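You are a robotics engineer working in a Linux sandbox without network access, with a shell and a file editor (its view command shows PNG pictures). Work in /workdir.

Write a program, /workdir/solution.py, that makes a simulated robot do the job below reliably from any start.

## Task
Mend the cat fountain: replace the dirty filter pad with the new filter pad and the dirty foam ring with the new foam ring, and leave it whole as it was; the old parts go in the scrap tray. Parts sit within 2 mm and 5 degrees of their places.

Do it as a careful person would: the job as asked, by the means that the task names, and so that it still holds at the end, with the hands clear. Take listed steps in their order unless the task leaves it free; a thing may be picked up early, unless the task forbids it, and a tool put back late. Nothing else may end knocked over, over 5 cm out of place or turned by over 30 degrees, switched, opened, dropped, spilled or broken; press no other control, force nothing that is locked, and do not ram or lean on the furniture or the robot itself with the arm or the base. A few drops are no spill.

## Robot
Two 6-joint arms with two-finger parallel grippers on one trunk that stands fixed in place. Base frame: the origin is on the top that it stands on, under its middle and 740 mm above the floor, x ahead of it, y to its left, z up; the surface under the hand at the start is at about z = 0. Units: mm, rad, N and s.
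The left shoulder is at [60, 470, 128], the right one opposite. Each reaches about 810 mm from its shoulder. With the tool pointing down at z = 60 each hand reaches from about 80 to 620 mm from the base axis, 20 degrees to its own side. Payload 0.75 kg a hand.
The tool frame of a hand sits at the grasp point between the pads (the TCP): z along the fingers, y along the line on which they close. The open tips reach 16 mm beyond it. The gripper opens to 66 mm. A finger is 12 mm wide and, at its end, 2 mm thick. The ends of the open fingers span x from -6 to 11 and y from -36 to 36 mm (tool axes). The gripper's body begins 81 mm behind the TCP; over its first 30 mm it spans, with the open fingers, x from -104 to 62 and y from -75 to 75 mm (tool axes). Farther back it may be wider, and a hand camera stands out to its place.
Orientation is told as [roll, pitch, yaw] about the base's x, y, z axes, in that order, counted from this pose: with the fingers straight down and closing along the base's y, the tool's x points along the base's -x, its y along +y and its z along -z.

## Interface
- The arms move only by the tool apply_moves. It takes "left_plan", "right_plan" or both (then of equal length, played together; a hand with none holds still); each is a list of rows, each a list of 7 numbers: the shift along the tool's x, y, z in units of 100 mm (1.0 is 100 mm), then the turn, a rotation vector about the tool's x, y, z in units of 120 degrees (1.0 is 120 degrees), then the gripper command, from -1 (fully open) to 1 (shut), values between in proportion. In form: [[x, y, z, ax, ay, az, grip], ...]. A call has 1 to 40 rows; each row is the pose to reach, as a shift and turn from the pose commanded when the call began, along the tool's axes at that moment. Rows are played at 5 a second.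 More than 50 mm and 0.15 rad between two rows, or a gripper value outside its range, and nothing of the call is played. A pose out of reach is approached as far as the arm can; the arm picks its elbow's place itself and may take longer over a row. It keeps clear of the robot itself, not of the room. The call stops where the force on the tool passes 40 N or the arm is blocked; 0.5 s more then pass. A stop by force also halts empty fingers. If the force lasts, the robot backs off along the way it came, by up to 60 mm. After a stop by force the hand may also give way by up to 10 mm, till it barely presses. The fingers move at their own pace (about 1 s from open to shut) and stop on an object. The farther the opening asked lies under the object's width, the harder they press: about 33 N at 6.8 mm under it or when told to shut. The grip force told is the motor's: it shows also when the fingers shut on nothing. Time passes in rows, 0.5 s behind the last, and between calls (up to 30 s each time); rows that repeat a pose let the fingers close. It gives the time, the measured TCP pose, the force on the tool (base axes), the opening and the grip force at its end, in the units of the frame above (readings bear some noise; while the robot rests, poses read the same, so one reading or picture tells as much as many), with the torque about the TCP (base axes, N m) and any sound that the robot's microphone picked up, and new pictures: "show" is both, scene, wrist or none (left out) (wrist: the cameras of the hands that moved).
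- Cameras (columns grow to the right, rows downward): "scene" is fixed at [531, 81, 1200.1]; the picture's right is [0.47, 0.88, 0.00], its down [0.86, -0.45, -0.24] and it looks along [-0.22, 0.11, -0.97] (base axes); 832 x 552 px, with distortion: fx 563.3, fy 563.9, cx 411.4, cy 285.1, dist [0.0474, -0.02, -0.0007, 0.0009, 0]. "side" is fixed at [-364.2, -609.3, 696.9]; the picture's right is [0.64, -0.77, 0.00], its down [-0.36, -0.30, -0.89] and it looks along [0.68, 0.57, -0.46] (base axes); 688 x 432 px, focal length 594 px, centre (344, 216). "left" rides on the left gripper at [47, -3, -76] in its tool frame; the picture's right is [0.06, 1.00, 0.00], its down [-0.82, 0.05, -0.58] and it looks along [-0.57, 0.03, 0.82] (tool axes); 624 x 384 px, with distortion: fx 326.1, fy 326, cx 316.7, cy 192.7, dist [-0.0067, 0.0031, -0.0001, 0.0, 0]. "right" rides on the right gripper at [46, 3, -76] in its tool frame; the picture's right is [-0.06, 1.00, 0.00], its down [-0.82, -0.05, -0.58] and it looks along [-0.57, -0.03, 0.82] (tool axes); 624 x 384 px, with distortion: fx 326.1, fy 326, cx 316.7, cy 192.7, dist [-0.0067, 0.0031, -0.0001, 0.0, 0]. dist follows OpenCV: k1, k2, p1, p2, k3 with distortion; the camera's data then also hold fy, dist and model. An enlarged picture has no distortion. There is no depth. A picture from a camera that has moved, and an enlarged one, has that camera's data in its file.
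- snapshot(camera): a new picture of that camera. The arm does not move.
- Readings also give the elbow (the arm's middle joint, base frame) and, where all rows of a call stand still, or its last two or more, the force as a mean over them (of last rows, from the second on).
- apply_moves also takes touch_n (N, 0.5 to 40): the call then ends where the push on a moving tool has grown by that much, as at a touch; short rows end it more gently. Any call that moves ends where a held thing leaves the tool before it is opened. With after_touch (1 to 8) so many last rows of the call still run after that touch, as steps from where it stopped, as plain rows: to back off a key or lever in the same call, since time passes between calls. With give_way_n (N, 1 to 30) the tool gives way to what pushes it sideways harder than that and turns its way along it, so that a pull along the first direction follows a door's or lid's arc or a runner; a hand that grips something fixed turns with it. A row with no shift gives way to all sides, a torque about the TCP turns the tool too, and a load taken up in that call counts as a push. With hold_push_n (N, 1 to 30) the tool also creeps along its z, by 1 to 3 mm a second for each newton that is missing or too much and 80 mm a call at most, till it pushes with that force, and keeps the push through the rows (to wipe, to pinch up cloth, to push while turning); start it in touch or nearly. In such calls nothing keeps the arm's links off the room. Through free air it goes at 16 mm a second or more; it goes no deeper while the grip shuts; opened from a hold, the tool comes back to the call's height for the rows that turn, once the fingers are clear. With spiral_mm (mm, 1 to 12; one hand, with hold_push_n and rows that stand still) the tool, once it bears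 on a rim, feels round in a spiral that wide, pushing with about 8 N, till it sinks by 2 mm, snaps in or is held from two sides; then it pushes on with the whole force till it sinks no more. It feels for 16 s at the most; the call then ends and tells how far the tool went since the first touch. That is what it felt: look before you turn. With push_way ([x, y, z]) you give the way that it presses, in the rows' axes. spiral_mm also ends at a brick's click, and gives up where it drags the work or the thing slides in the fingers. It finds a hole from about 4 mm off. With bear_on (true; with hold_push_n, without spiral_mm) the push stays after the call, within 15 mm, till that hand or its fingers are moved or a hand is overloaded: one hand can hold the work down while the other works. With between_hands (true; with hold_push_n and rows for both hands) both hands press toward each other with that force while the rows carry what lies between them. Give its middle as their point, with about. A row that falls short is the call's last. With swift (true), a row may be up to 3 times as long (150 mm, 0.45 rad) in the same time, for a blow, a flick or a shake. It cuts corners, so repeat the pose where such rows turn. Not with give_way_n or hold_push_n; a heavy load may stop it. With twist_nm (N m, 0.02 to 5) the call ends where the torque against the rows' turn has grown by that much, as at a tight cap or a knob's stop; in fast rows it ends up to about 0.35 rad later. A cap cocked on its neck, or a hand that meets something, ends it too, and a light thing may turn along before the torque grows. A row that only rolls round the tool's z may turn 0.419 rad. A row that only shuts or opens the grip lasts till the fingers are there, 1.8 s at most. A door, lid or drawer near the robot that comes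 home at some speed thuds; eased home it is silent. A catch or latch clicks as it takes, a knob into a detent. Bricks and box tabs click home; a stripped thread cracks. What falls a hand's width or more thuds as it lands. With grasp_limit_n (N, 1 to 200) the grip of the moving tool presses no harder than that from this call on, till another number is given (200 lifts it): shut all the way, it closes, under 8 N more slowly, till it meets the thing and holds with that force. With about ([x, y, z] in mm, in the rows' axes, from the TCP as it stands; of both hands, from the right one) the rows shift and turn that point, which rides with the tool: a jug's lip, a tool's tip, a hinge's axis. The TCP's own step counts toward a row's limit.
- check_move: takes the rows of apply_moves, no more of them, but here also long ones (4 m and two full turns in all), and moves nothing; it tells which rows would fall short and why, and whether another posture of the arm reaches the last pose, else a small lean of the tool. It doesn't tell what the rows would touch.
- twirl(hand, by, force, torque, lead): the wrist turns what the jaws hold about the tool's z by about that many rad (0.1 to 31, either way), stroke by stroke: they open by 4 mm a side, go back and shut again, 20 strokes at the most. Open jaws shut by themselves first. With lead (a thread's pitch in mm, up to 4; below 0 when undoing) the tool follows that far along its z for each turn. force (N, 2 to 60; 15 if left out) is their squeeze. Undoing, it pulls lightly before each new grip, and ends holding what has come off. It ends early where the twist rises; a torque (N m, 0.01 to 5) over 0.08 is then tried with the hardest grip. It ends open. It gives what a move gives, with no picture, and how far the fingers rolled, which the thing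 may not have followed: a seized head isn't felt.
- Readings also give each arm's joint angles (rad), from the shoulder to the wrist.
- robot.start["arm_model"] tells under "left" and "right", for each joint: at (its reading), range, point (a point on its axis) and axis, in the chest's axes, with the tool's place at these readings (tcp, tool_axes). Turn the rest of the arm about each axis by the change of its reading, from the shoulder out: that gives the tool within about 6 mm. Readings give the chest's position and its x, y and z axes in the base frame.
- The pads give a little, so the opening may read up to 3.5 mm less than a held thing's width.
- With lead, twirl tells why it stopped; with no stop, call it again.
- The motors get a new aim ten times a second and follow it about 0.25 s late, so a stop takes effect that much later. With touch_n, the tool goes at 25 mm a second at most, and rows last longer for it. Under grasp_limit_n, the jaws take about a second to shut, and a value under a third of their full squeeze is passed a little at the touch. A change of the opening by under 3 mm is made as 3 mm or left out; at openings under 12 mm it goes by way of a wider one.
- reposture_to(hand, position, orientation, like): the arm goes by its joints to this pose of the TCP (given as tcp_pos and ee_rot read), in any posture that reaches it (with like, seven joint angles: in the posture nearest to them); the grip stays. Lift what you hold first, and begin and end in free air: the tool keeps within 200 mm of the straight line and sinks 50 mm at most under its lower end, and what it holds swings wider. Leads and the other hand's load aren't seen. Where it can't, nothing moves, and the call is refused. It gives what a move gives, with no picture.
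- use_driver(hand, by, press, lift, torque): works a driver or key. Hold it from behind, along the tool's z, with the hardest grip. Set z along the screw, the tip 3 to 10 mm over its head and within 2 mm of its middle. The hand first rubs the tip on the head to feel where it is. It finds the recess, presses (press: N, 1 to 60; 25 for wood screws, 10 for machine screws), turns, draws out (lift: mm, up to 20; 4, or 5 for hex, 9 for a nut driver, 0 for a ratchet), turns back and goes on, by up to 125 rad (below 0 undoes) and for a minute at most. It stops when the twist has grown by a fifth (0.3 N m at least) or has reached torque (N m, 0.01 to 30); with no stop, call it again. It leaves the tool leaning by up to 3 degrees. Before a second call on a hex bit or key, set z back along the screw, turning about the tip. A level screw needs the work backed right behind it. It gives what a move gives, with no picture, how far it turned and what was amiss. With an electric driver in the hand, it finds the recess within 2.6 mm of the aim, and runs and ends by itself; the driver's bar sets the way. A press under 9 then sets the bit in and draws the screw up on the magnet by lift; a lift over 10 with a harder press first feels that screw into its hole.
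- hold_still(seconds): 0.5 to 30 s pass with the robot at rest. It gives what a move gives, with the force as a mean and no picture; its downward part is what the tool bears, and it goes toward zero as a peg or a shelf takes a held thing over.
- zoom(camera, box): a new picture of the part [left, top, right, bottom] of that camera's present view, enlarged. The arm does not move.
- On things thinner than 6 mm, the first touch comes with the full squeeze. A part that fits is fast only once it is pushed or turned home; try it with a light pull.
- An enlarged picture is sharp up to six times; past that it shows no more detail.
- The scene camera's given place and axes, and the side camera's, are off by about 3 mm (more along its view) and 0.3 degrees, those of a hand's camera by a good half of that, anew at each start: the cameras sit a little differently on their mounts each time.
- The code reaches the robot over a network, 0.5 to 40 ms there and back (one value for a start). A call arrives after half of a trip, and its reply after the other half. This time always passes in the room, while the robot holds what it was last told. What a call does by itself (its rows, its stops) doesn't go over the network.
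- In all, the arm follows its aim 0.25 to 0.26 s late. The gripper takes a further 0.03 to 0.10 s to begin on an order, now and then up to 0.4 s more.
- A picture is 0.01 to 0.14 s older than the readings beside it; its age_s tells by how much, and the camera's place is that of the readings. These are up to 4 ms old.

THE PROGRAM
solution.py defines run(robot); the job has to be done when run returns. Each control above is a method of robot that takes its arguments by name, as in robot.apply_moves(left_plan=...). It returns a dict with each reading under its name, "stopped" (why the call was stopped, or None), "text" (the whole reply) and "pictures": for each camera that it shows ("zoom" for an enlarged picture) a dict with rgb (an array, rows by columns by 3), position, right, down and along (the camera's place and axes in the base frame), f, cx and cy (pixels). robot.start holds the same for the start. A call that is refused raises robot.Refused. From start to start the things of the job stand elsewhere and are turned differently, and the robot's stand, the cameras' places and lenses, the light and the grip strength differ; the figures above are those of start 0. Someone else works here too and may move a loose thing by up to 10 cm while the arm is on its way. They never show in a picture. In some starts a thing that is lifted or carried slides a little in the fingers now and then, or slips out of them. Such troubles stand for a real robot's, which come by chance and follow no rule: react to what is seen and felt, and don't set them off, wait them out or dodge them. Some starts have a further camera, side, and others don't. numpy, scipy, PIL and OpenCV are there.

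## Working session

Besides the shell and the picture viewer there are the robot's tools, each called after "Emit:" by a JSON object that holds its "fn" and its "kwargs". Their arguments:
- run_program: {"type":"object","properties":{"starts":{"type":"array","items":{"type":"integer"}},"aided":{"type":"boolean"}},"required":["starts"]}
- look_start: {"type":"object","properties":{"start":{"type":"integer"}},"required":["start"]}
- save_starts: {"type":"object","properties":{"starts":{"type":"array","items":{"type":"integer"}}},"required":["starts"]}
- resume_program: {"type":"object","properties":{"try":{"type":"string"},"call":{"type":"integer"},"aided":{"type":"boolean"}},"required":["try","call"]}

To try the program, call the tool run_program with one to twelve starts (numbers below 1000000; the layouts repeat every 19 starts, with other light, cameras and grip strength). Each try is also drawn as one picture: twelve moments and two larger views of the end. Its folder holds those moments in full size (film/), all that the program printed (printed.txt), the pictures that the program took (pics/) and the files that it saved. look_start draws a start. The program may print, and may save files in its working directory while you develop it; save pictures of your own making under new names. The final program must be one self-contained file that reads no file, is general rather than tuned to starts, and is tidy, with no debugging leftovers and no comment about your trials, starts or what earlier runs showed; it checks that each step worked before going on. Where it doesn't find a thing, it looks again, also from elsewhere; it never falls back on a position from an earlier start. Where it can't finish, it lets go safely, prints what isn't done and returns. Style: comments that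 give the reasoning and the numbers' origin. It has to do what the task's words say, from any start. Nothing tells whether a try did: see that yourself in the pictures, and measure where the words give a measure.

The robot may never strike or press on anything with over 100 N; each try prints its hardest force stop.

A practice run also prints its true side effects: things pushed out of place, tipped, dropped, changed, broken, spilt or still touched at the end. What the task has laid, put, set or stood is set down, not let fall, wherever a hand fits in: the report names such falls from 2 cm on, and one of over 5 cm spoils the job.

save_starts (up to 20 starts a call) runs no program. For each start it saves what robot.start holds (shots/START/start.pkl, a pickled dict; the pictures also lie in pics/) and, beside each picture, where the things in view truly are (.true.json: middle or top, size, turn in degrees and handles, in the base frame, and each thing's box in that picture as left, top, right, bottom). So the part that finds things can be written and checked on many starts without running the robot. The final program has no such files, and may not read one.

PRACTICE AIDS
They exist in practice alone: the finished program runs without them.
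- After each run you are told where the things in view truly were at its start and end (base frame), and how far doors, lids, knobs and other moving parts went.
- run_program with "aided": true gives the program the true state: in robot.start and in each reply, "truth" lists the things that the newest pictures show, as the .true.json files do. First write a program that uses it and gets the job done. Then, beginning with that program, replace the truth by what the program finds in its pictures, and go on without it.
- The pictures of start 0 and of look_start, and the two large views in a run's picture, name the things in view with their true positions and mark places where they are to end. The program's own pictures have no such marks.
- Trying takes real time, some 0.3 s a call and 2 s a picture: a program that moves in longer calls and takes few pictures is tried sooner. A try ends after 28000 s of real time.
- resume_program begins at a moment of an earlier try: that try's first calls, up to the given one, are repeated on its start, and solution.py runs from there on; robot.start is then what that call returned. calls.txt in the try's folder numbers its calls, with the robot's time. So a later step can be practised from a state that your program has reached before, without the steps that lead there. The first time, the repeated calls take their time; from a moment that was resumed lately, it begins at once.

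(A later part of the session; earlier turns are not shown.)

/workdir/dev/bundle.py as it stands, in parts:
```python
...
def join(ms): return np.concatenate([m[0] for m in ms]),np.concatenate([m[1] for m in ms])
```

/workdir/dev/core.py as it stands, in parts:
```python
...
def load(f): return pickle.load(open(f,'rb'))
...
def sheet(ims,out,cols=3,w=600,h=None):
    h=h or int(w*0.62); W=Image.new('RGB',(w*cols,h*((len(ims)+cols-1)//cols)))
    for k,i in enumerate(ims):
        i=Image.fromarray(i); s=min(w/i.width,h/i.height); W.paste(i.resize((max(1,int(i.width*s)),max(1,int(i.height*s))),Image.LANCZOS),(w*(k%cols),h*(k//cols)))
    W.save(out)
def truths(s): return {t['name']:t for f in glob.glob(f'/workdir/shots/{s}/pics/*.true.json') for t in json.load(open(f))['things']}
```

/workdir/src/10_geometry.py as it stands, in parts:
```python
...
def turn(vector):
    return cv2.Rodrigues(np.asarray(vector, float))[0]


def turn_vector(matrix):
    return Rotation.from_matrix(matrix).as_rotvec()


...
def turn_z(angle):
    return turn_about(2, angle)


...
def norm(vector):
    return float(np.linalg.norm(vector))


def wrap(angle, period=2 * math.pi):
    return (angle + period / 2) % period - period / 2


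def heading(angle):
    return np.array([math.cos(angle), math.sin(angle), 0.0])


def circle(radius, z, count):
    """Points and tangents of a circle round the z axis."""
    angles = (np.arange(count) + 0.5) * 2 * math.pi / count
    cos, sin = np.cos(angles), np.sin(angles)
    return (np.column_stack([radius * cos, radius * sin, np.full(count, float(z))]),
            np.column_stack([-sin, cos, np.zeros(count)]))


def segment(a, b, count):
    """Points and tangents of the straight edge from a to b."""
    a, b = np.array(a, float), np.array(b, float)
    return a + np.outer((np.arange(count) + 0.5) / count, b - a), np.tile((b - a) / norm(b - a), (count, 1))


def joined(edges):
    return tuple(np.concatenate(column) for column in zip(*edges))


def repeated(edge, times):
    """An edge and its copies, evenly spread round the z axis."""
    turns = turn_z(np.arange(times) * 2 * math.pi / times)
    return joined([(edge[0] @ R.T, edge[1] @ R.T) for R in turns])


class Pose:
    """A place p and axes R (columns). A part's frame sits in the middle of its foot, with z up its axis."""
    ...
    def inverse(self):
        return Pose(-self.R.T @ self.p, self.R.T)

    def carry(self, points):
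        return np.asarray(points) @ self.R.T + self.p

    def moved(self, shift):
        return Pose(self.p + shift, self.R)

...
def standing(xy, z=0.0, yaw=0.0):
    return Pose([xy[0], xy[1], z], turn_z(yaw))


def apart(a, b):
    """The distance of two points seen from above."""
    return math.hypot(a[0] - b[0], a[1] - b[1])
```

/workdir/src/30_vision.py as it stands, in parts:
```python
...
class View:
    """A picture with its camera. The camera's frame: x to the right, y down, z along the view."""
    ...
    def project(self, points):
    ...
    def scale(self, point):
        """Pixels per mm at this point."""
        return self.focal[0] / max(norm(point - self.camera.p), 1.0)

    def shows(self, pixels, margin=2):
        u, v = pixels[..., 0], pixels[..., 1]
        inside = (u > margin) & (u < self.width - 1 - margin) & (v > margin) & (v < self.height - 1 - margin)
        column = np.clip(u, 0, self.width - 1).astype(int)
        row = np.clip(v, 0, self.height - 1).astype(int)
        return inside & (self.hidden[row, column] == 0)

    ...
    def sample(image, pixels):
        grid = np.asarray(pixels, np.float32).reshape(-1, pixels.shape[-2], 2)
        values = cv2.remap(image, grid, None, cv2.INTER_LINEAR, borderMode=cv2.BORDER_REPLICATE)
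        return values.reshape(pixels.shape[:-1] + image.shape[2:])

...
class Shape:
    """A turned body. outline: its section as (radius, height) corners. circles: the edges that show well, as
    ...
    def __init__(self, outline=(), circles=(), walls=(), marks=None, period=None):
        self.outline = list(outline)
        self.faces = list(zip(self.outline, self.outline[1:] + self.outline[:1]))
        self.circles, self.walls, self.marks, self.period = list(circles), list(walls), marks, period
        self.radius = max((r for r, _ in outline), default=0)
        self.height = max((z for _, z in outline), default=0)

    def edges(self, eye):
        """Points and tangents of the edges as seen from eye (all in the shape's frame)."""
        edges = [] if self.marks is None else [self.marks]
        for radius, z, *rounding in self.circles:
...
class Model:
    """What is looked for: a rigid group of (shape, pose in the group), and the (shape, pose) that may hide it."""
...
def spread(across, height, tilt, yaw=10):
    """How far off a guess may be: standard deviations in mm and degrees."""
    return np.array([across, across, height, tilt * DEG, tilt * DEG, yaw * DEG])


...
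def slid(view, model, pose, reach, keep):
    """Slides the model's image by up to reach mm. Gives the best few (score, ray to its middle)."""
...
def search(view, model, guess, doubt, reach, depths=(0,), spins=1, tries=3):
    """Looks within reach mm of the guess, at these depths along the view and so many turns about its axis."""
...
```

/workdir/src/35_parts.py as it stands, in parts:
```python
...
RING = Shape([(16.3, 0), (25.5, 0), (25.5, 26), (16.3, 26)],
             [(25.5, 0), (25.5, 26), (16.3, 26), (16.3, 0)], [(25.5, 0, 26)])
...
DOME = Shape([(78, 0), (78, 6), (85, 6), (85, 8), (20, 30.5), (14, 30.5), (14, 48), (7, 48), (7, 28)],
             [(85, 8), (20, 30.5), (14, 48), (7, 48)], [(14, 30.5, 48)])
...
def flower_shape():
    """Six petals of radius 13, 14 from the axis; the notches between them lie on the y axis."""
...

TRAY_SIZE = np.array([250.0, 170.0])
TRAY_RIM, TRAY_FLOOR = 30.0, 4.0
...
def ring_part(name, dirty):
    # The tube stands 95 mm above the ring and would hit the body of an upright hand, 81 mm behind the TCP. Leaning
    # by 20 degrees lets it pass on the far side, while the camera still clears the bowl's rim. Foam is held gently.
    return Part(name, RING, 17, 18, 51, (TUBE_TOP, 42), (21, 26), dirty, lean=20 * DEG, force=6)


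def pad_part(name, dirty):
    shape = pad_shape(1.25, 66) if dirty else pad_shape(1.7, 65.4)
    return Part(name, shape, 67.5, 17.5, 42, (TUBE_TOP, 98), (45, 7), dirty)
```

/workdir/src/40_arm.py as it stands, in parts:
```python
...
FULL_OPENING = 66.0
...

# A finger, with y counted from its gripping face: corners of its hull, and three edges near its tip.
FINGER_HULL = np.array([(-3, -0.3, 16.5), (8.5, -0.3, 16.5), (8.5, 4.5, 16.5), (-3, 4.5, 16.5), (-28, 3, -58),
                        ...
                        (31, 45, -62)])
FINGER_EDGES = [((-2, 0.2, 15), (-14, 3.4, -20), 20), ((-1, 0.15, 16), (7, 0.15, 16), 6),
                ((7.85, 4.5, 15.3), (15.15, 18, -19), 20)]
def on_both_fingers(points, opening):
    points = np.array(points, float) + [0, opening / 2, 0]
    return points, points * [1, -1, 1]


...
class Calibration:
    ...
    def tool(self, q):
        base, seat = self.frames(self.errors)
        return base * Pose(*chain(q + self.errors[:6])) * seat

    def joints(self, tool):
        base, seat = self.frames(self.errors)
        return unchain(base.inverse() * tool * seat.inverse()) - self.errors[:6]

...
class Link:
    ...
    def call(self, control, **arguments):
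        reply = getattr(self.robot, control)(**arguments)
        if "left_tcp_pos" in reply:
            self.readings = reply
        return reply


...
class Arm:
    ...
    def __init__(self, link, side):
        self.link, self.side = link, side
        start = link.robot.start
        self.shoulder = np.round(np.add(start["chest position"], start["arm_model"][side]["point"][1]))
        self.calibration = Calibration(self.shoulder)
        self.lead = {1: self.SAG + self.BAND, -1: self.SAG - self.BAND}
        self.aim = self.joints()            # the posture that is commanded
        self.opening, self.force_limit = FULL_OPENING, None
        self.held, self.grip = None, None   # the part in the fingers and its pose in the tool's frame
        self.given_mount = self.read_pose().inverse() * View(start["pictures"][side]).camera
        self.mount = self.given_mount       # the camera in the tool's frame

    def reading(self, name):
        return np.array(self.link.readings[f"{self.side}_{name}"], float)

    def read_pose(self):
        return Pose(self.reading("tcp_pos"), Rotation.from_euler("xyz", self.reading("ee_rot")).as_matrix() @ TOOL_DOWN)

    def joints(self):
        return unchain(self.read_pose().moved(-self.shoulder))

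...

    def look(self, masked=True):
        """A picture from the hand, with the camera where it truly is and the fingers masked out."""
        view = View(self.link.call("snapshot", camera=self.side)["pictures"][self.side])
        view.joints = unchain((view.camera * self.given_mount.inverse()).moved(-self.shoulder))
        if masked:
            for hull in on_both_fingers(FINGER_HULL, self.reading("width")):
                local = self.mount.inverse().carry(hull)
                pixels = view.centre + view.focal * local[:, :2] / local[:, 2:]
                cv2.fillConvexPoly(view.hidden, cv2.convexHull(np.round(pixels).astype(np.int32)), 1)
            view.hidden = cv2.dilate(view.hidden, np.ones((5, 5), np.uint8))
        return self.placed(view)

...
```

```bash
cd /workdir && python3 - <<'E'
s=open('src/40_arm.py').read()
a=s.index('# A finger, with y counted'); b=s.index('FINGER_EDGES')
s=s[:a]+'''# A finger, with y counted from its gripping face: the hulls of its blade and its carriage, and three edges near its tip.
FINGER_HULLS = [[(-2.5, 0, 16), (8, 0, 16), (8, 4.5, 16), (-2.5, 4.5, 16), (19, 5, -33), (19, 24, -33), (-27, 6, -58),
                 (-27, 26, -58), (19, 6, -58), (19, 26, -58)],
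                list(itertools.product((-27, 27), (13, 42), (-50, -62))) + [(19, 10, -35), (19, 24, -35)]]
'''+s[b:]
s=s.replace('''        self.given_mount = self.read_pose().inverse() * View(start["pictures"][side]).camera
        self.mount = self.given_mount       # the camera in the tool's frame
''','''        self.mount = self.read_pose().inverse() * View(start["pictures"][side]).camera     # in the tool's frame
''')
a=s.index('    def look(self')
s=s[:a]+'''    def picture(self):
        return View(self.link.call("snapshot", camera=self.side)["pictures"][self.side])

    def look(self):
        """A picture from the hand, with the camera where it truly is and the fingers masked out."""
        view = self.picture()
        view.joints = self.joints()
        for hull in FINGER_HULLS:
            for corners in on_both_fingers(hull, self.reading("width")):
                local = self.mount.inverse().carry(corners)
                pixels = view.centre + view.focal * local[:, :2] / local[:, 2:]
                cv2.fillConvexPoly(view.hidden, cv2.convexHull(np.round(pixels).astype(np.int32)), 1)
        view.hidden = cv2.dilate(view.hidden, np.ones((7, 7), np.uint8))
        return self.placed(view)

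    def placed(self, view):
        view.camera = self.calibration.tool(view.joints) * self.mount
        return view

    def find_fingers(self):
        """The camera sits up to 4 mm off on its mount. The open fingers in its picture tell how."""
        view = self.picture()
        view.camera = self.mount
        edges = [segment(a, b, count) for *ends, count in FINGER_EDGES for a, b in on_both_fingers(ends, FULL_OPENING)]
        seen = search(view, Model([(Shape(marks=joined(edges)), Pose())]), Pose(), spread(3, 3, 0.2, 0.2), 5,
                      depths=(-4, -2, 0, 2, 4))
        if seen.share > 0.7:
            self.mount = seen.pose.inverse() * self.mount

    def skin(self, opening):
        """Points all over the hand and what it holds, in the tool's frame, for keeping clear of things."""
        blade = [(x, y, z) for z in np.linspace(16, -58, 9) for x in np.linspace(-2.5, 8, 3) + np.array([-0.34, 0, 0.22])
                 * (16 - z) for y in (0, 4.5 + 0.4 * (16 - z))]
        carriage = list(itertools.product((-27, 0, 27), (13, 28, 42), (-50,)))
        body = itertools.product(np.linspace(-104, 62, 12), np.linspace(-75, 75, 11), (-81, -111))
        camera = itertools.product((47, 58, 70), (-15, 0, 15), (-74, -98))
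        points = [*on_both_fingers(blade + carriage, opening), list(body), list(camera)]
        if self.held:
            points.append(self.grip.carry(self.held.shape.skin[::5]))
        return np.concatenate(points)

    def arc(self, start, goal, pull):
        """A way round the shoulder, drawn in by pull mm at its middle, as a function of 0 to 1."""
        ends = []
        for pose in (start, goal):
            bearing, yaw = self.bearing(pose.p), Pose(R=pose.R @ TOOL_DOWN).yaw
            slant = turn_vector(turn_z(-yaw) @ pose.R @ TOOL_DOWN)
            ends.append(np.r_[bearing, apart(pose.p, self.shoulder), pose.p[2], bearing + wrap(yaw - bearing), slant])

        def pose_at(t):
            bearing, radius, z, yaw, *slant = ends[0] + t * (ends[1] - ends[0])
            place = self.shoulder + (radius - pull * math.sin(math.pi * t)) * heading(bearing)
            return Pose([place[0], place[1], z], turn_z(yaw) @ turn(slant) @ TOOL_DOWN)
        return pose_at
'''
open('src/40_arm.py','w').write(s)
s=open('src/30_vision.py').read()
s=s.replace('''        self.height = max((z for _, z in outline), default=0)
''','''        self.height = max((z for _, z in outline), default=0)
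        self.skin = np.concatenate([np.zeros((0, 3))] + [         # points all over it, 4 mm apart
            circle(r, z, math.ceil(r * math.pi / 2) + 1)[0] for a, b in self.faces
            for r, z in np.linspace(a, b, math.ceil(math.dist(a, b) / 4), endpoint=False)])
''')
open('src/30_vision.py','w').write(s)
s=open('src/35_parts.py').read()
a=s.index('TRAY_SIZE'); b=s.index('_labels')
s=s[:a]+'''def tray_shape():
    """The straight stretches of its rim, 250 by 170 and 30 high, with x along it; its corners are rounded."""
    shape = Shape(marks=repeated(joined([segment((-100, 85, 30), (100, 85, 30), 50),
                                         segment((125, -60, 30), (125, 60, 30), 30)]), 2))
    x, y = np.mgrid[-125:126:2.5, -85:86:2.5].reshape(2, -1)
    shape.skin = np.column_stack([x, y, np.where((np.abs(x) > 121) | (np.abs(y) > 81), 30, 0)])
    shape.radius, shape.height = 125, 30
    return shape


TRAY_FLOOR = 4.0

'''+s[b:]
open('src/35_parts.py','w').write(s)
E
cat > src/50_table.py <<'E'


# ---------------------------------------------------------------- the table

def disc(radius):
    return cv2.getStructuringElement(cv2.MORPH_ELLIPSE, (2 * int(radius) + 1,) * 2)


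class Table:
    """A map of the top in cells of 5 mm: where it has been seen bare, and how high things stand on it."""

    CELL = 5.0
    CORNER = np.array([-200.0, -700.0])

    def __init__(self, shoulders):
        self.points = np.stack(np.mgrid[-200:760:self.CELL, -700:900:self.CELL, 0:1], -1)[:, :, 0]
        self.bare = np.zeros(self.points.shape[:2], bool)
        self.light = np.zeros_like(self.bare)       # seen as something else, but not as the black robot
        self.robot = np.zeros(self.bare.shape, np.float32)
        # The trunk with its foot, and each arm's base with its plate, as (middle, radius, height).
        stands = [((0, 0), 55, 110), ((0, 0), 30, 600)]
        stands += [(shoulder, *size) for shoulder in shoulders for size in ((100, 25), (65, 200))]
        for middle, radius, height in stands:
            self.robot = np.maximum(self.robot, height * (self.distances(middle) < radius), dtype=np.float32)

    def distances(self, point):
        return np.linalg.norm(self.points[..., :2] - np.asarray(point)[:2], axis=-1)

    def cells(self, points):
        index = np.round((np.asarray(points)[..., :2] - self.CORNER) / self.CELL).astype(int)
        index = np.clip(index, 0, np.array(self.bare.shape) - 1)
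        return index[..., 0], index[..., 1]

    def colours(self, view, z=0.0):
        """The picture laid flat on the level z: red, green, blue, and where it shows anything."""
        points = self.points + z * UP
        pixels = view.project(points)
        rays = points - view.camera.p
        steep = -rays[..., 2] > 0.45 * np.linalg.norm(rays, axis=-1)
        shown = view.shows(pixels) & steep & (rays @ view.camera.R[:, 2] > 0)
        return (*np.moveaxis(view.sample(cv2.blur(view.rgb, (3, 3)), pixels).astype(float), -1, 0), shown)

    def take_in(self, view):
        """The top is green: by this measure about 0.2, and 0.08 where it shines; the floor stays under 0.05."""
        red, green, blue, shown = self.colours(view)
        bare = (green > np.maximum(red, blue)) & (2 * green - red - blue > 0.065 * (red + green + blue + 1))
        self.bare |= cv2.morphologyEx((bare & shown).astype(np.uint8), cv2.MORPH_OPEN, disc(2)) > 0
        self.light |= shown & ~bare & (red + green + blue > 220)

    def lies_under(self, thing):
        self.bare |= self.distances(thing.pose.p) < thing.shape.radius + 10

    def heights(self, things, margin):
        """How high things stand, each grown sideways by margin mm."""
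        # A large light patch ahead is the leaflet: it leans back, rising by 1.4 mm a mm to 265.
        patch = (self.light & ~self.bare & (self.points[..., 0] > 150)).astype(np.uint8)
        patch = cv2.morphologyEx(cv2.morphologyEx(patch, cv2.MORPH_CLOSE, disc(3)), cv2.MORPH_OPEN, disc(6))
        heights = np.maximum(self.robot, patch * np.minimum(1.4 * self.CELL * np.cumsum(patch, axis=0), 270),
                             dtype=np.float32)
        for thing in things:
            points = thing.pose.carry(thing.shape.skin)
            np.maximum.at(heights, self.cells(points), points[:, 2])
        return cv2.dilate(heights, disc(margin / self.CELL))

    def clearance(self, points, heights):
        """The least height of these points above what stands beneath them."""
        return float((points[:, 2] - heights[self.cells(points)]).min())

    def room(self, things):
        """For each cell, the radius of the bare circle round it."""
        free = self.bare & (self.heights(things, 0) == 0)
        for thing in things:
            free[self.cells(thing.pose.carry(thing.shape.skin))] = False
        return self.CELL * cv2.distanceTransform(np.pad(free, 1).astype(np.uint8), cv2.DIST_L2, 5)[1:-1, 1:-1]

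    def tray_in(self, view):
        """A first guess at the tray's pose from the largest red patch."""
        red, green, blue, shown = self.colours(view, 20)
        patch = (shown & (red > 1.8 * np.maximum(green, blue)) & (red > 35)).astype(np.uint8)
        outlines = cv2.findContours(patch, cv2.RETR_EXTERNAL, cv2.CHAIN_APPROX_NONE)[0]
        largest = max(outlines, key=cv2.contourArea, default=None)
        if largest is None or cv2.contourArea(largest) * self.CELL ** 2 < 0.4 * 250 * 170:
            return None
        corners = cv2.boxPoints(cv2.minAreaRect(largest))[:, ::-1] * self.CELL + self.CORNER
        side = max(corners[1] - corners[0], corners[2] - corners[1], key=norm)
        return standing(corners.mean(0), 0, math.atan2(side[1], side[0]))

    def scan(self, view, model, level, keep=4):
        """The likeliest places for the model, which stands as the pose level does, anywhere in the picture."""
        tile = 0.1 * view.camera.p[2]       # within a tile, its image only shifts
        found = []
        for x, y in itertools.product(np.arange(-50, 650, tile), np.arange(-450, 850, tile)):
            pose = level.moved([x, y, 0])
            middle = pose.at(model.middle)
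            if view.shows(view.project(middle), -0.5 * tile * view.scale(middle)):
                for spin in np.arange(4 if model.period else 1) / 4 * model.period:
                    spun = pose.spun(spin)
                    for score, ray in slid(view, model, spun, 0.75 * tile, 1):
                        there = view.camera.p + ray * (middle[2] - view.camera.p[2]) / min(ray[2], -0.05)
                        found.append((score, spun.moved(there - middle)))
        best = []
        for _, pose in sorted(found, key=lambda item: -item[0]):
            if len(best) < keep and all(apart(pose.p, other.p) > 15 for other in best):
                best.append(pose)
        return best
E
cat > /tmp/a.py <<'E'
exec(open('dev/core.py').read())
ims=[]
for s in range(19):
    st=load(f'shots/{s}/start.pkl'); T=truths(s); v=View(st['pictures']['scene']); t=Table([(60,470),(60,-470)]); t.take_in(v); t0=time.time(); out=[]
    pad=pad_part('p',False); ring=ring_part('r',False)
    for n,m,z,part in(('steel dome',Model([(DOME,Pose()),(flower_shape(),Pose([0,0,48]))]),74,None),('filter pad',Model([(pad.shape,Pose())]),0,pad),('foam ring',Model([(RING,Pose())]),0,ring)):
        c=t.scan(v,m,Pose([0,0,z])); ss=[search(v,m,p,spread(10,1,.3),8,spins=6,tries=1) for p in c]
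        out.append(f"{n[:4]} "+' '.join(f"{apart(x.pose.p,T[n]['centre']):.0f}:{x.share:.2f}/{x.count}" for x in ss[:3]))
    g=t.tray_in(v); x=search(v,Model([(tray_shape(),Pose())]),g,spread(10,1,.3),20)
    print(s,' | '.join(out),'tray',round(apart(x.pose.p,T['scrap tray'].get('top') or T['scrap tray']['centre'])),round(x.share,2),round(time.time()-t0,1))
    H=t.heights([],0); im=np.dstack([np.clip(H,0,255),t.bare*120,t.light*100]).astype(np.uint8)[::-1,::-1]; ims.append(np.ascontiguousarray(im))
sheet(ims,'/tmp/m.png',5,320,192)
E
python3 /tmp/a.py
```

```text
0 stee 4:0.93/271 72:0.27/78 363:0.33/96 | filt 5:0.71/444 657:0.40/249 387:0.38/235 | foam 4:0.90/187 203:0.53/109 344:0.46/95 tray 3 0.85 5.8
1 stee 4:0.93/272 537:0.51/25 349:0.39/128 | filt 3:0.66/412 258:0.27/123 323:0.30/62 | foam 3:0.97/200 204:0.53/109 297:0.28/58 tray 3 0.96 7.7
2 stee 7:0.91/260 546:0.48/62 366:0.38/112 | filt 10:0.66/409 404:0.32/196 217:0.44/270 | foam 10:0.93/193 199:0.45/92 259:0.37/76 tray 10 0.81 9.4
3 stee 5:0.91/262 296:0.32/99 335:0.42/132 | filt 7:0.73/454 6:0.72/450 623:0.40/248 | foam 6:0.96/198 195:0.54/112 189:0.45/93 tray 20 0.64 5.9
4 stee 7:0.93/269 485:0.40/82 529:0.56/193 | filt 8:0.70/434 339:0.41/144 262:0.35/213 | foam 8:0.92/191 125:0.47/97 230:0.54/111 tray 7 0.95 6.8
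5 stee 11:0.91/261 583:0.42/22 348:0.45/136 | filt 14:0.68/425 436:0.42/55 188:0.38/157 | foam 13:0.96/197 289:0.62/128 154:0.42/88 tray 15 0.96 8.9
6 stee 7:0.93/272 688:0.51/120 689:0.49/112 | filt 7:0.59/367 706:0.46/287 373:0.51/317 | foam 6:0.88/183 201:0.55/112 202:0.45/92 tray 7 0.79 5.0
7 stee 2:0.86/248 528:0.26/40 601:0.35/74 | filt 2:0.70/433 399:0.28/115 413:0.43/267 | foam 4:0.93/190 226:0.56/116 339:0.49/101 tray 3 0.69 7.1
8 stee 8:0.89/255 285:0.34/101 410:0.43/126 | filt 7:0.67/413 585:0.42/263 341:0.44/273 | foam 7:0.95/197 246:0.43/90 201:0.32/66 tray 7 0.91 4.5
9 stee 1:0.91/258 341:0.30/70 415:0.11/32 | filt 3:0.50/300 168:0.37/71 496:0.33/202 | foam 2:0.98/200 179:0.47/98 179:0.36/74 tray 1 0.76 8.7
10 stee 5:0.93/268 594:0.53/190 295:0.25/78 | filt 7:0.65/405 373:0.33/122 7:0.66/410 | foam 6:0.96/198 136:0.33/69 242:0.59/120 tray 8 0.87 8.1
11 stee 9:0.83/293 639:0.18/29 231:0.37/132 | filt 13:0.79/491 909:0.22/84 318:0.36/224 | foam 11:0.97/195 218:0.45/89 191:0.39/77 tray 11 0.86 7.5
12 stee 4:0.96/279 559:0.53/188 217:0.42/126 | filt 3:0.71/444 507:0.51/228 365:0.41/43 | foam 4:0.95/196 279:0.64/132 158:0.47/97 tray 5 0.79 7.0
13 stee 11:0.99/277 235:0.42/123 273:0.43/127 | filt 12:0.74/458 244:0.35/219 549:0.43/267 | foam 12:0.95/198 247:0.44/91 253:0.38/80 tray 12 0.97 5.1
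14 stee 4:0.93/267 618:0.28/84 385:0.46/142 | filt 2:0.70/437 356:0.43/90 222:0.48/296 | foam 3:0.96/199 276:0.55/113 152:0.37/77 tray 4 0.81 7.7
15 stee 3:0.93/274 810:0.33/57 413:0.47/139 | filt 4:0.70/433 343:0.38/184 205:0.41/253 | foam 3:0.95/194 177:0.40/83 133:0.50/101 tray 2 0.95 8.3
16 stee 4:0.93/263 572:0.41/107 660:0.59/17 | filt 5:0.37/233 720:0.42/253 348:0.44/273 | foam 4:0.94/196 242:0.37/77 907:0.56/39 tray 8 0.96 9.5
17 stee 4:0.95/280 5:0.94/277 518:0.52/183 | filt 6:0.73/453 301:0.47/68 274:0.32/84 | foam 5:0.97/198 178:0.38/79 228:0.49/100 tray 5 0.83 7.9
18 stee 10:0.94/273 160:0.26/74 318:0.43/131 | filt 11:0.69/430 255:0.29/68 240:0.37/233 | foam 11:0.96/199 393:0.60/124 204:0.42/87 tray 22 0.74 8.2
```

View /tmp/m.png

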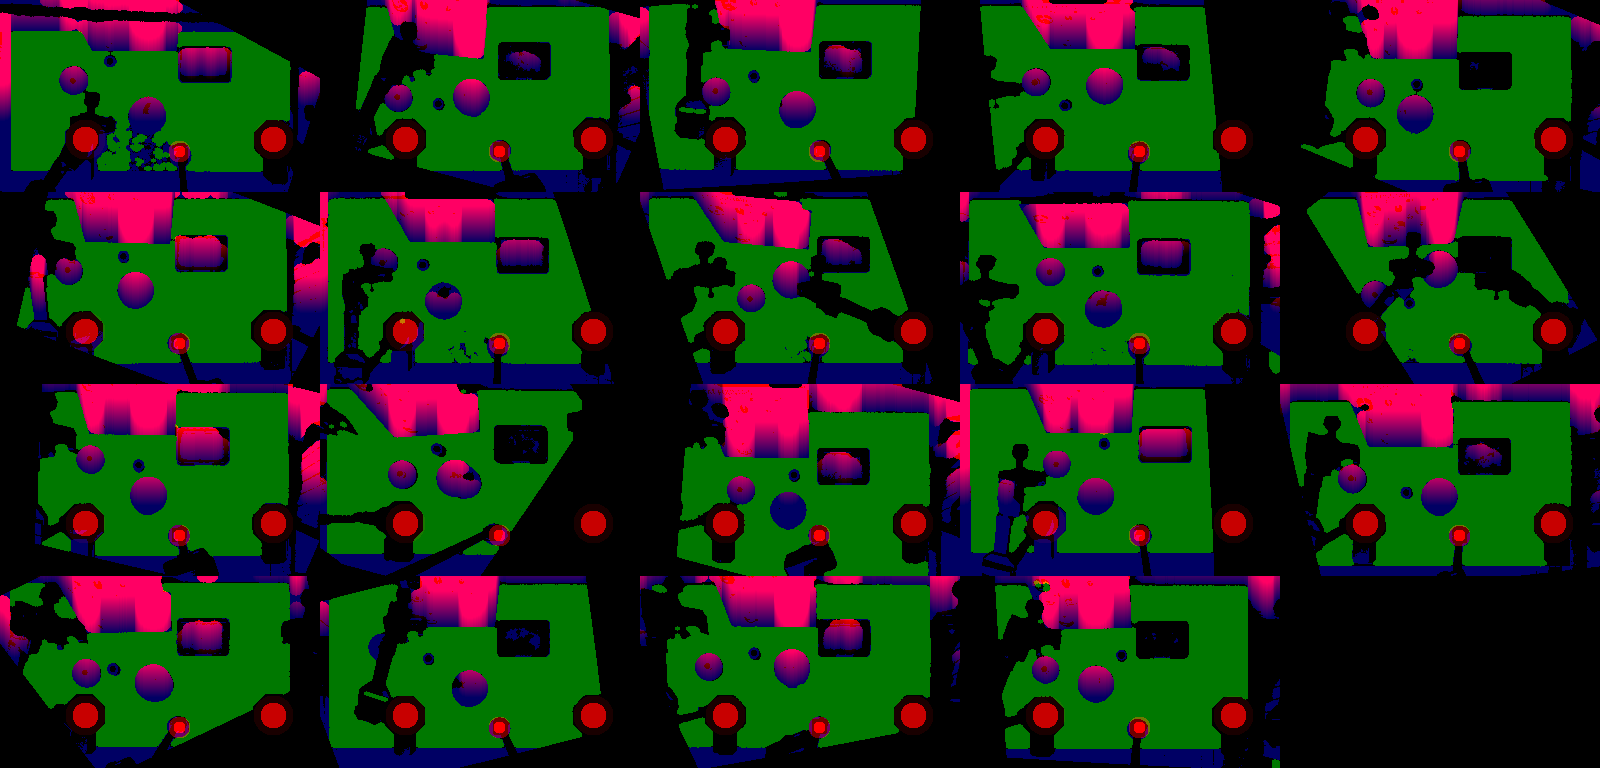

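```bash
cd /workdir && ls -la . src dev runs && wc -l src/*.py && cat src/10_geometry.py
```

```text
.:
total 44
drwxr-xr-x  8 agent agent 4096 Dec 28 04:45 .
drwxr-xr-x 22 root  root  4096 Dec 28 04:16 ..
drwxr-xr-x  2 agent agent 4096 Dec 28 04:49 dev
drwxr-xr-x  2 agent agent 4096 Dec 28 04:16 pics
drwxr-xr-x 12 agent agent 4096 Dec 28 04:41 runs
drwxr-xr-x 21 agent agent 4096 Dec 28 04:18 shots
-rw-r--r--  1 agent agent 8841 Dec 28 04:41 solution.py
drwxr-xr-x  2 agent agent 4096 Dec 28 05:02 src
drwxr-xr-x  3 agent agent 4096 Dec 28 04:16 start0

dev:
total 296
drwxr-xr-x 2 agent agent   4096 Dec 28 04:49 .
drwxr-xr-x 8 agent agent   4096 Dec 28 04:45 ..
-rw-r--r-- 1 agent agent   2651 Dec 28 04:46 bundle.py
-rw-r--r-- 1 agent agent   1315 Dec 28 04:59 core.py
-rw-r--r-- 1 agent agent   1022 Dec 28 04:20 e1.py
-rw-r--r-- 1 agent agent   1315 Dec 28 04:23 e2.py
-rw-r--r-- 1 agent agent   1491 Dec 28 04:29 e3.py
-rw-r--r-- 1 agent agent   1656 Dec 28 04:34 e4.py
-rw-r--r-- 1 agent agent   1615 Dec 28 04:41 e5.py
-rw-r--r-- 1 agent agent    756 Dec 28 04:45 hand.py
-rw-r--r-- 1 agent agent    916 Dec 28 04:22 kin.py
-rw-r--r-- 1 agent agent   3862 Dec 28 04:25 lib.py
-rw-r--r-- 1 agent agent    421 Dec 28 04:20 mont.py
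-rw-r--r-- 1 agent agent   2448 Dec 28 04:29 mov.py
-rw-r--r-- 1 agent agent   3046 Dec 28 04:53 shapes0.py
-rw-r--r-- 1 agent agent 235440 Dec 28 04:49 sightings009.pkl
-rw-r--r-- 1 agent agent   2098 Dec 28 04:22 vis.py

runs:
total 48
drwxr-xr-x 12 agent agent 4096 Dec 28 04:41 .
drwxr-xr-x  8 agent agent 4096 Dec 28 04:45 ..
drwxr-xr-x  4 agent agent 4096 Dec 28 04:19 002_start10
drwxr-xr-x  4 agent agent 4096 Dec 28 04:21 003_start1
drwxr-xr-x  4 agent agent 4096 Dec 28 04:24 004_start1
drwxr-xr-x  4 agent agent 4096 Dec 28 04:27 005_start1
drwxr-xr-x  4 agent agent 4096 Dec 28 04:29 006_start1
drwxr-xr-x  4 agent agent 4096 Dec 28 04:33 007_start1
drwxr-xr-x  4 agent agent 4096 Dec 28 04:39 008_start1
drwxr-xr-x  4 agent agent 4096 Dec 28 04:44 009_start1
drwxr-xr-x  4 agent agent 4096 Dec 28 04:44 009_start2
drwxr-xr-x  4 agent agent 4096 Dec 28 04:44 009_start8

src:
total 64
drwxr-xr-x 2 agent agent  4096 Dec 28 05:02 .
drwxr-xr-x 8 agent agent  4096 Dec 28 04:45 ..
-rw-r--r-- 1 agent agent  3928 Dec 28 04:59 10_geometry.py
-rw-r--r-- 1 agent agent 15434 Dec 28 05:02 30_vision.py
-rw-r--r-- 1 agent agent  5353 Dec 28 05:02 35_parts.py
-rw-r--r-- 1 agent agent 16660 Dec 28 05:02 40_arm.py
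-rw-r--r-- 1 agent agent  5813 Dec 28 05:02 50_table.py
  144 src/10_geometry.py
  284 src/30_vision.py
  104 src/35_parts.py
  317 src/40_arm.py
  105 src/50_table.py
  954 total
import itertools
import math

import cv2
import numpy as np
from scipy.spatial.transform import Rotation

DEG = math.pi / 180
UP = np.array([0.0, 0.0, 1.0])
TOOL_DOWN = np.diag([-1.0, 1.0, -1.0])      # the tool's axes at roll = pitch = yaw = 0


class Setback(Exception):
    """A step did not work out; it is worth looking again and trying anew."""


class DeadEnd(Exception):
    """The job cannot go on."""


# ---------------------------------------------------------------- geometry

def turn(vector):
    return cv2.Rodrigues(np.asarray(vector, float))[0]


def turn_vector(matrix):
    return Rotation.from_matrix(matrix).as_rotvec()


def turn_about(axis, angle):
    """The turn about x, y or z (0, 1, 2); an array of angles gives an array of turns."""
    matrix = np.zeros(np.shape(angle) + (3, 3))
    a, b = (axis + 1) % 3, (axis + 2) % 3
    matrix[..., axis, axis] = 1
    matrix[..., a, a] = matrix[..., b, b] = np.cos(angle)
    matrix[..., b, a] = np.sin(angle)
    matrix[..., a, b] = -np.sin(angle)
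    return matrix


def turn_x(angle):
    return turn_about(0, angle)


def turn_y(angle):
    return turn_about(1, angle)


def turn_z(angle):
    return turn_about(2, angle)


def turn_between(a, b):
    """The smallest turn that takes the unit vector a to b."""
    axis = np.cross(a, b)
    size = norm(axis)
    if size < 1e-9:
        return np.eye(3) if a @ b > 0 else turn_x(math.pi)
    return turn(axis / size * math.atan2(size, a @ b))


def norm(vector):
    return float(np.linalg.norm(vector))


def wrap(angle, period=2 * math.pi):
    return (angle + period / 2) % period - period / 2


def heading(angle):
    return np.array([math.cos(angle), math.sin(angle), 0.0])


def circle(radius, z, count):
    """Points and tangents of a circle round the z axis."""
    angles = (np.arange(count) + 0.5) * 2 * math.pi / count
    cos, sin = np.cos(angles), np.sin(angles)
    return (np.column_stack([radius * cos, radius * sin, np.full(count, float(z))]),
            np.column_stack([-sin, cos, np.zeros(count)]))


def segment(a, b, count):
    """Points and tangents of the straight edge from a to b."""
    a, b = np.array(a, float), np.array(b, float)
    return a + np.outer((np.arange(count) + 0.5) / count, b - a), np.tile((b - a) / norm(b - a), (count, 1))


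def joined(edges):
    return tuple(np.concatenate(column) for column in zip(*edges))


def repeated(edge, times):
    """An edge and its copies, evenly spread round the z axis."""
    turns = turn_z(np.arange(times) * 2 * math.pi / times)
    return joined([(edge[0] @ R.T, edge[1] @ R.T) for R in turns])


class Pose:
    """A place p and axes R (columns). A part's frame sits in the middle of its foot, with z up its axis."""

    def __init__(self, p=(0, 0, 0), R=None):
        self.p = np.array(p, float)
        self.R = np.eye(3) if R is None else np.array(R, float)

    def __mul__(self, other):
        return Pose(self.p + self.R @ other.p, self.R @ other.R)

    def inverse(self):
        return Pose(-self.R.T @ self.p, self.R.T)

    def carry(self, points):
        return np.asarray(points) @ self.R.T + self.p

    def moved(self, shift):
        return Pose(self.p + shift, self.R)

    def raised(self, height):
        return Pose(self.p + height * UP, self.R)

    def spun(self, angle):
        return Pose(self.p, self.R @ turn_z(angle))

    def at(self, height):
        """The point of the z axis at this height."""
        return self.p + height * self.R[:, 2]

    @property
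    def tilt(self):
        return math.acos(np.clip(self.R[2, 2], -1, 1))

    @property
    def yaw(self):
        level = turn_between(self.R[:, 2], UP) @ self.R
        return math.atan2(level[1, 0], level[0, 0])


def standing(xy, z=0.0, yaw=0.0):
    return Pose([xy[0], xy[1], z], turn_z(yaw))


def apart(a, b):
    """The distance of two points seen from above."""
    return math.hypot(a[0] - b[0], a[1] - b[1])
```

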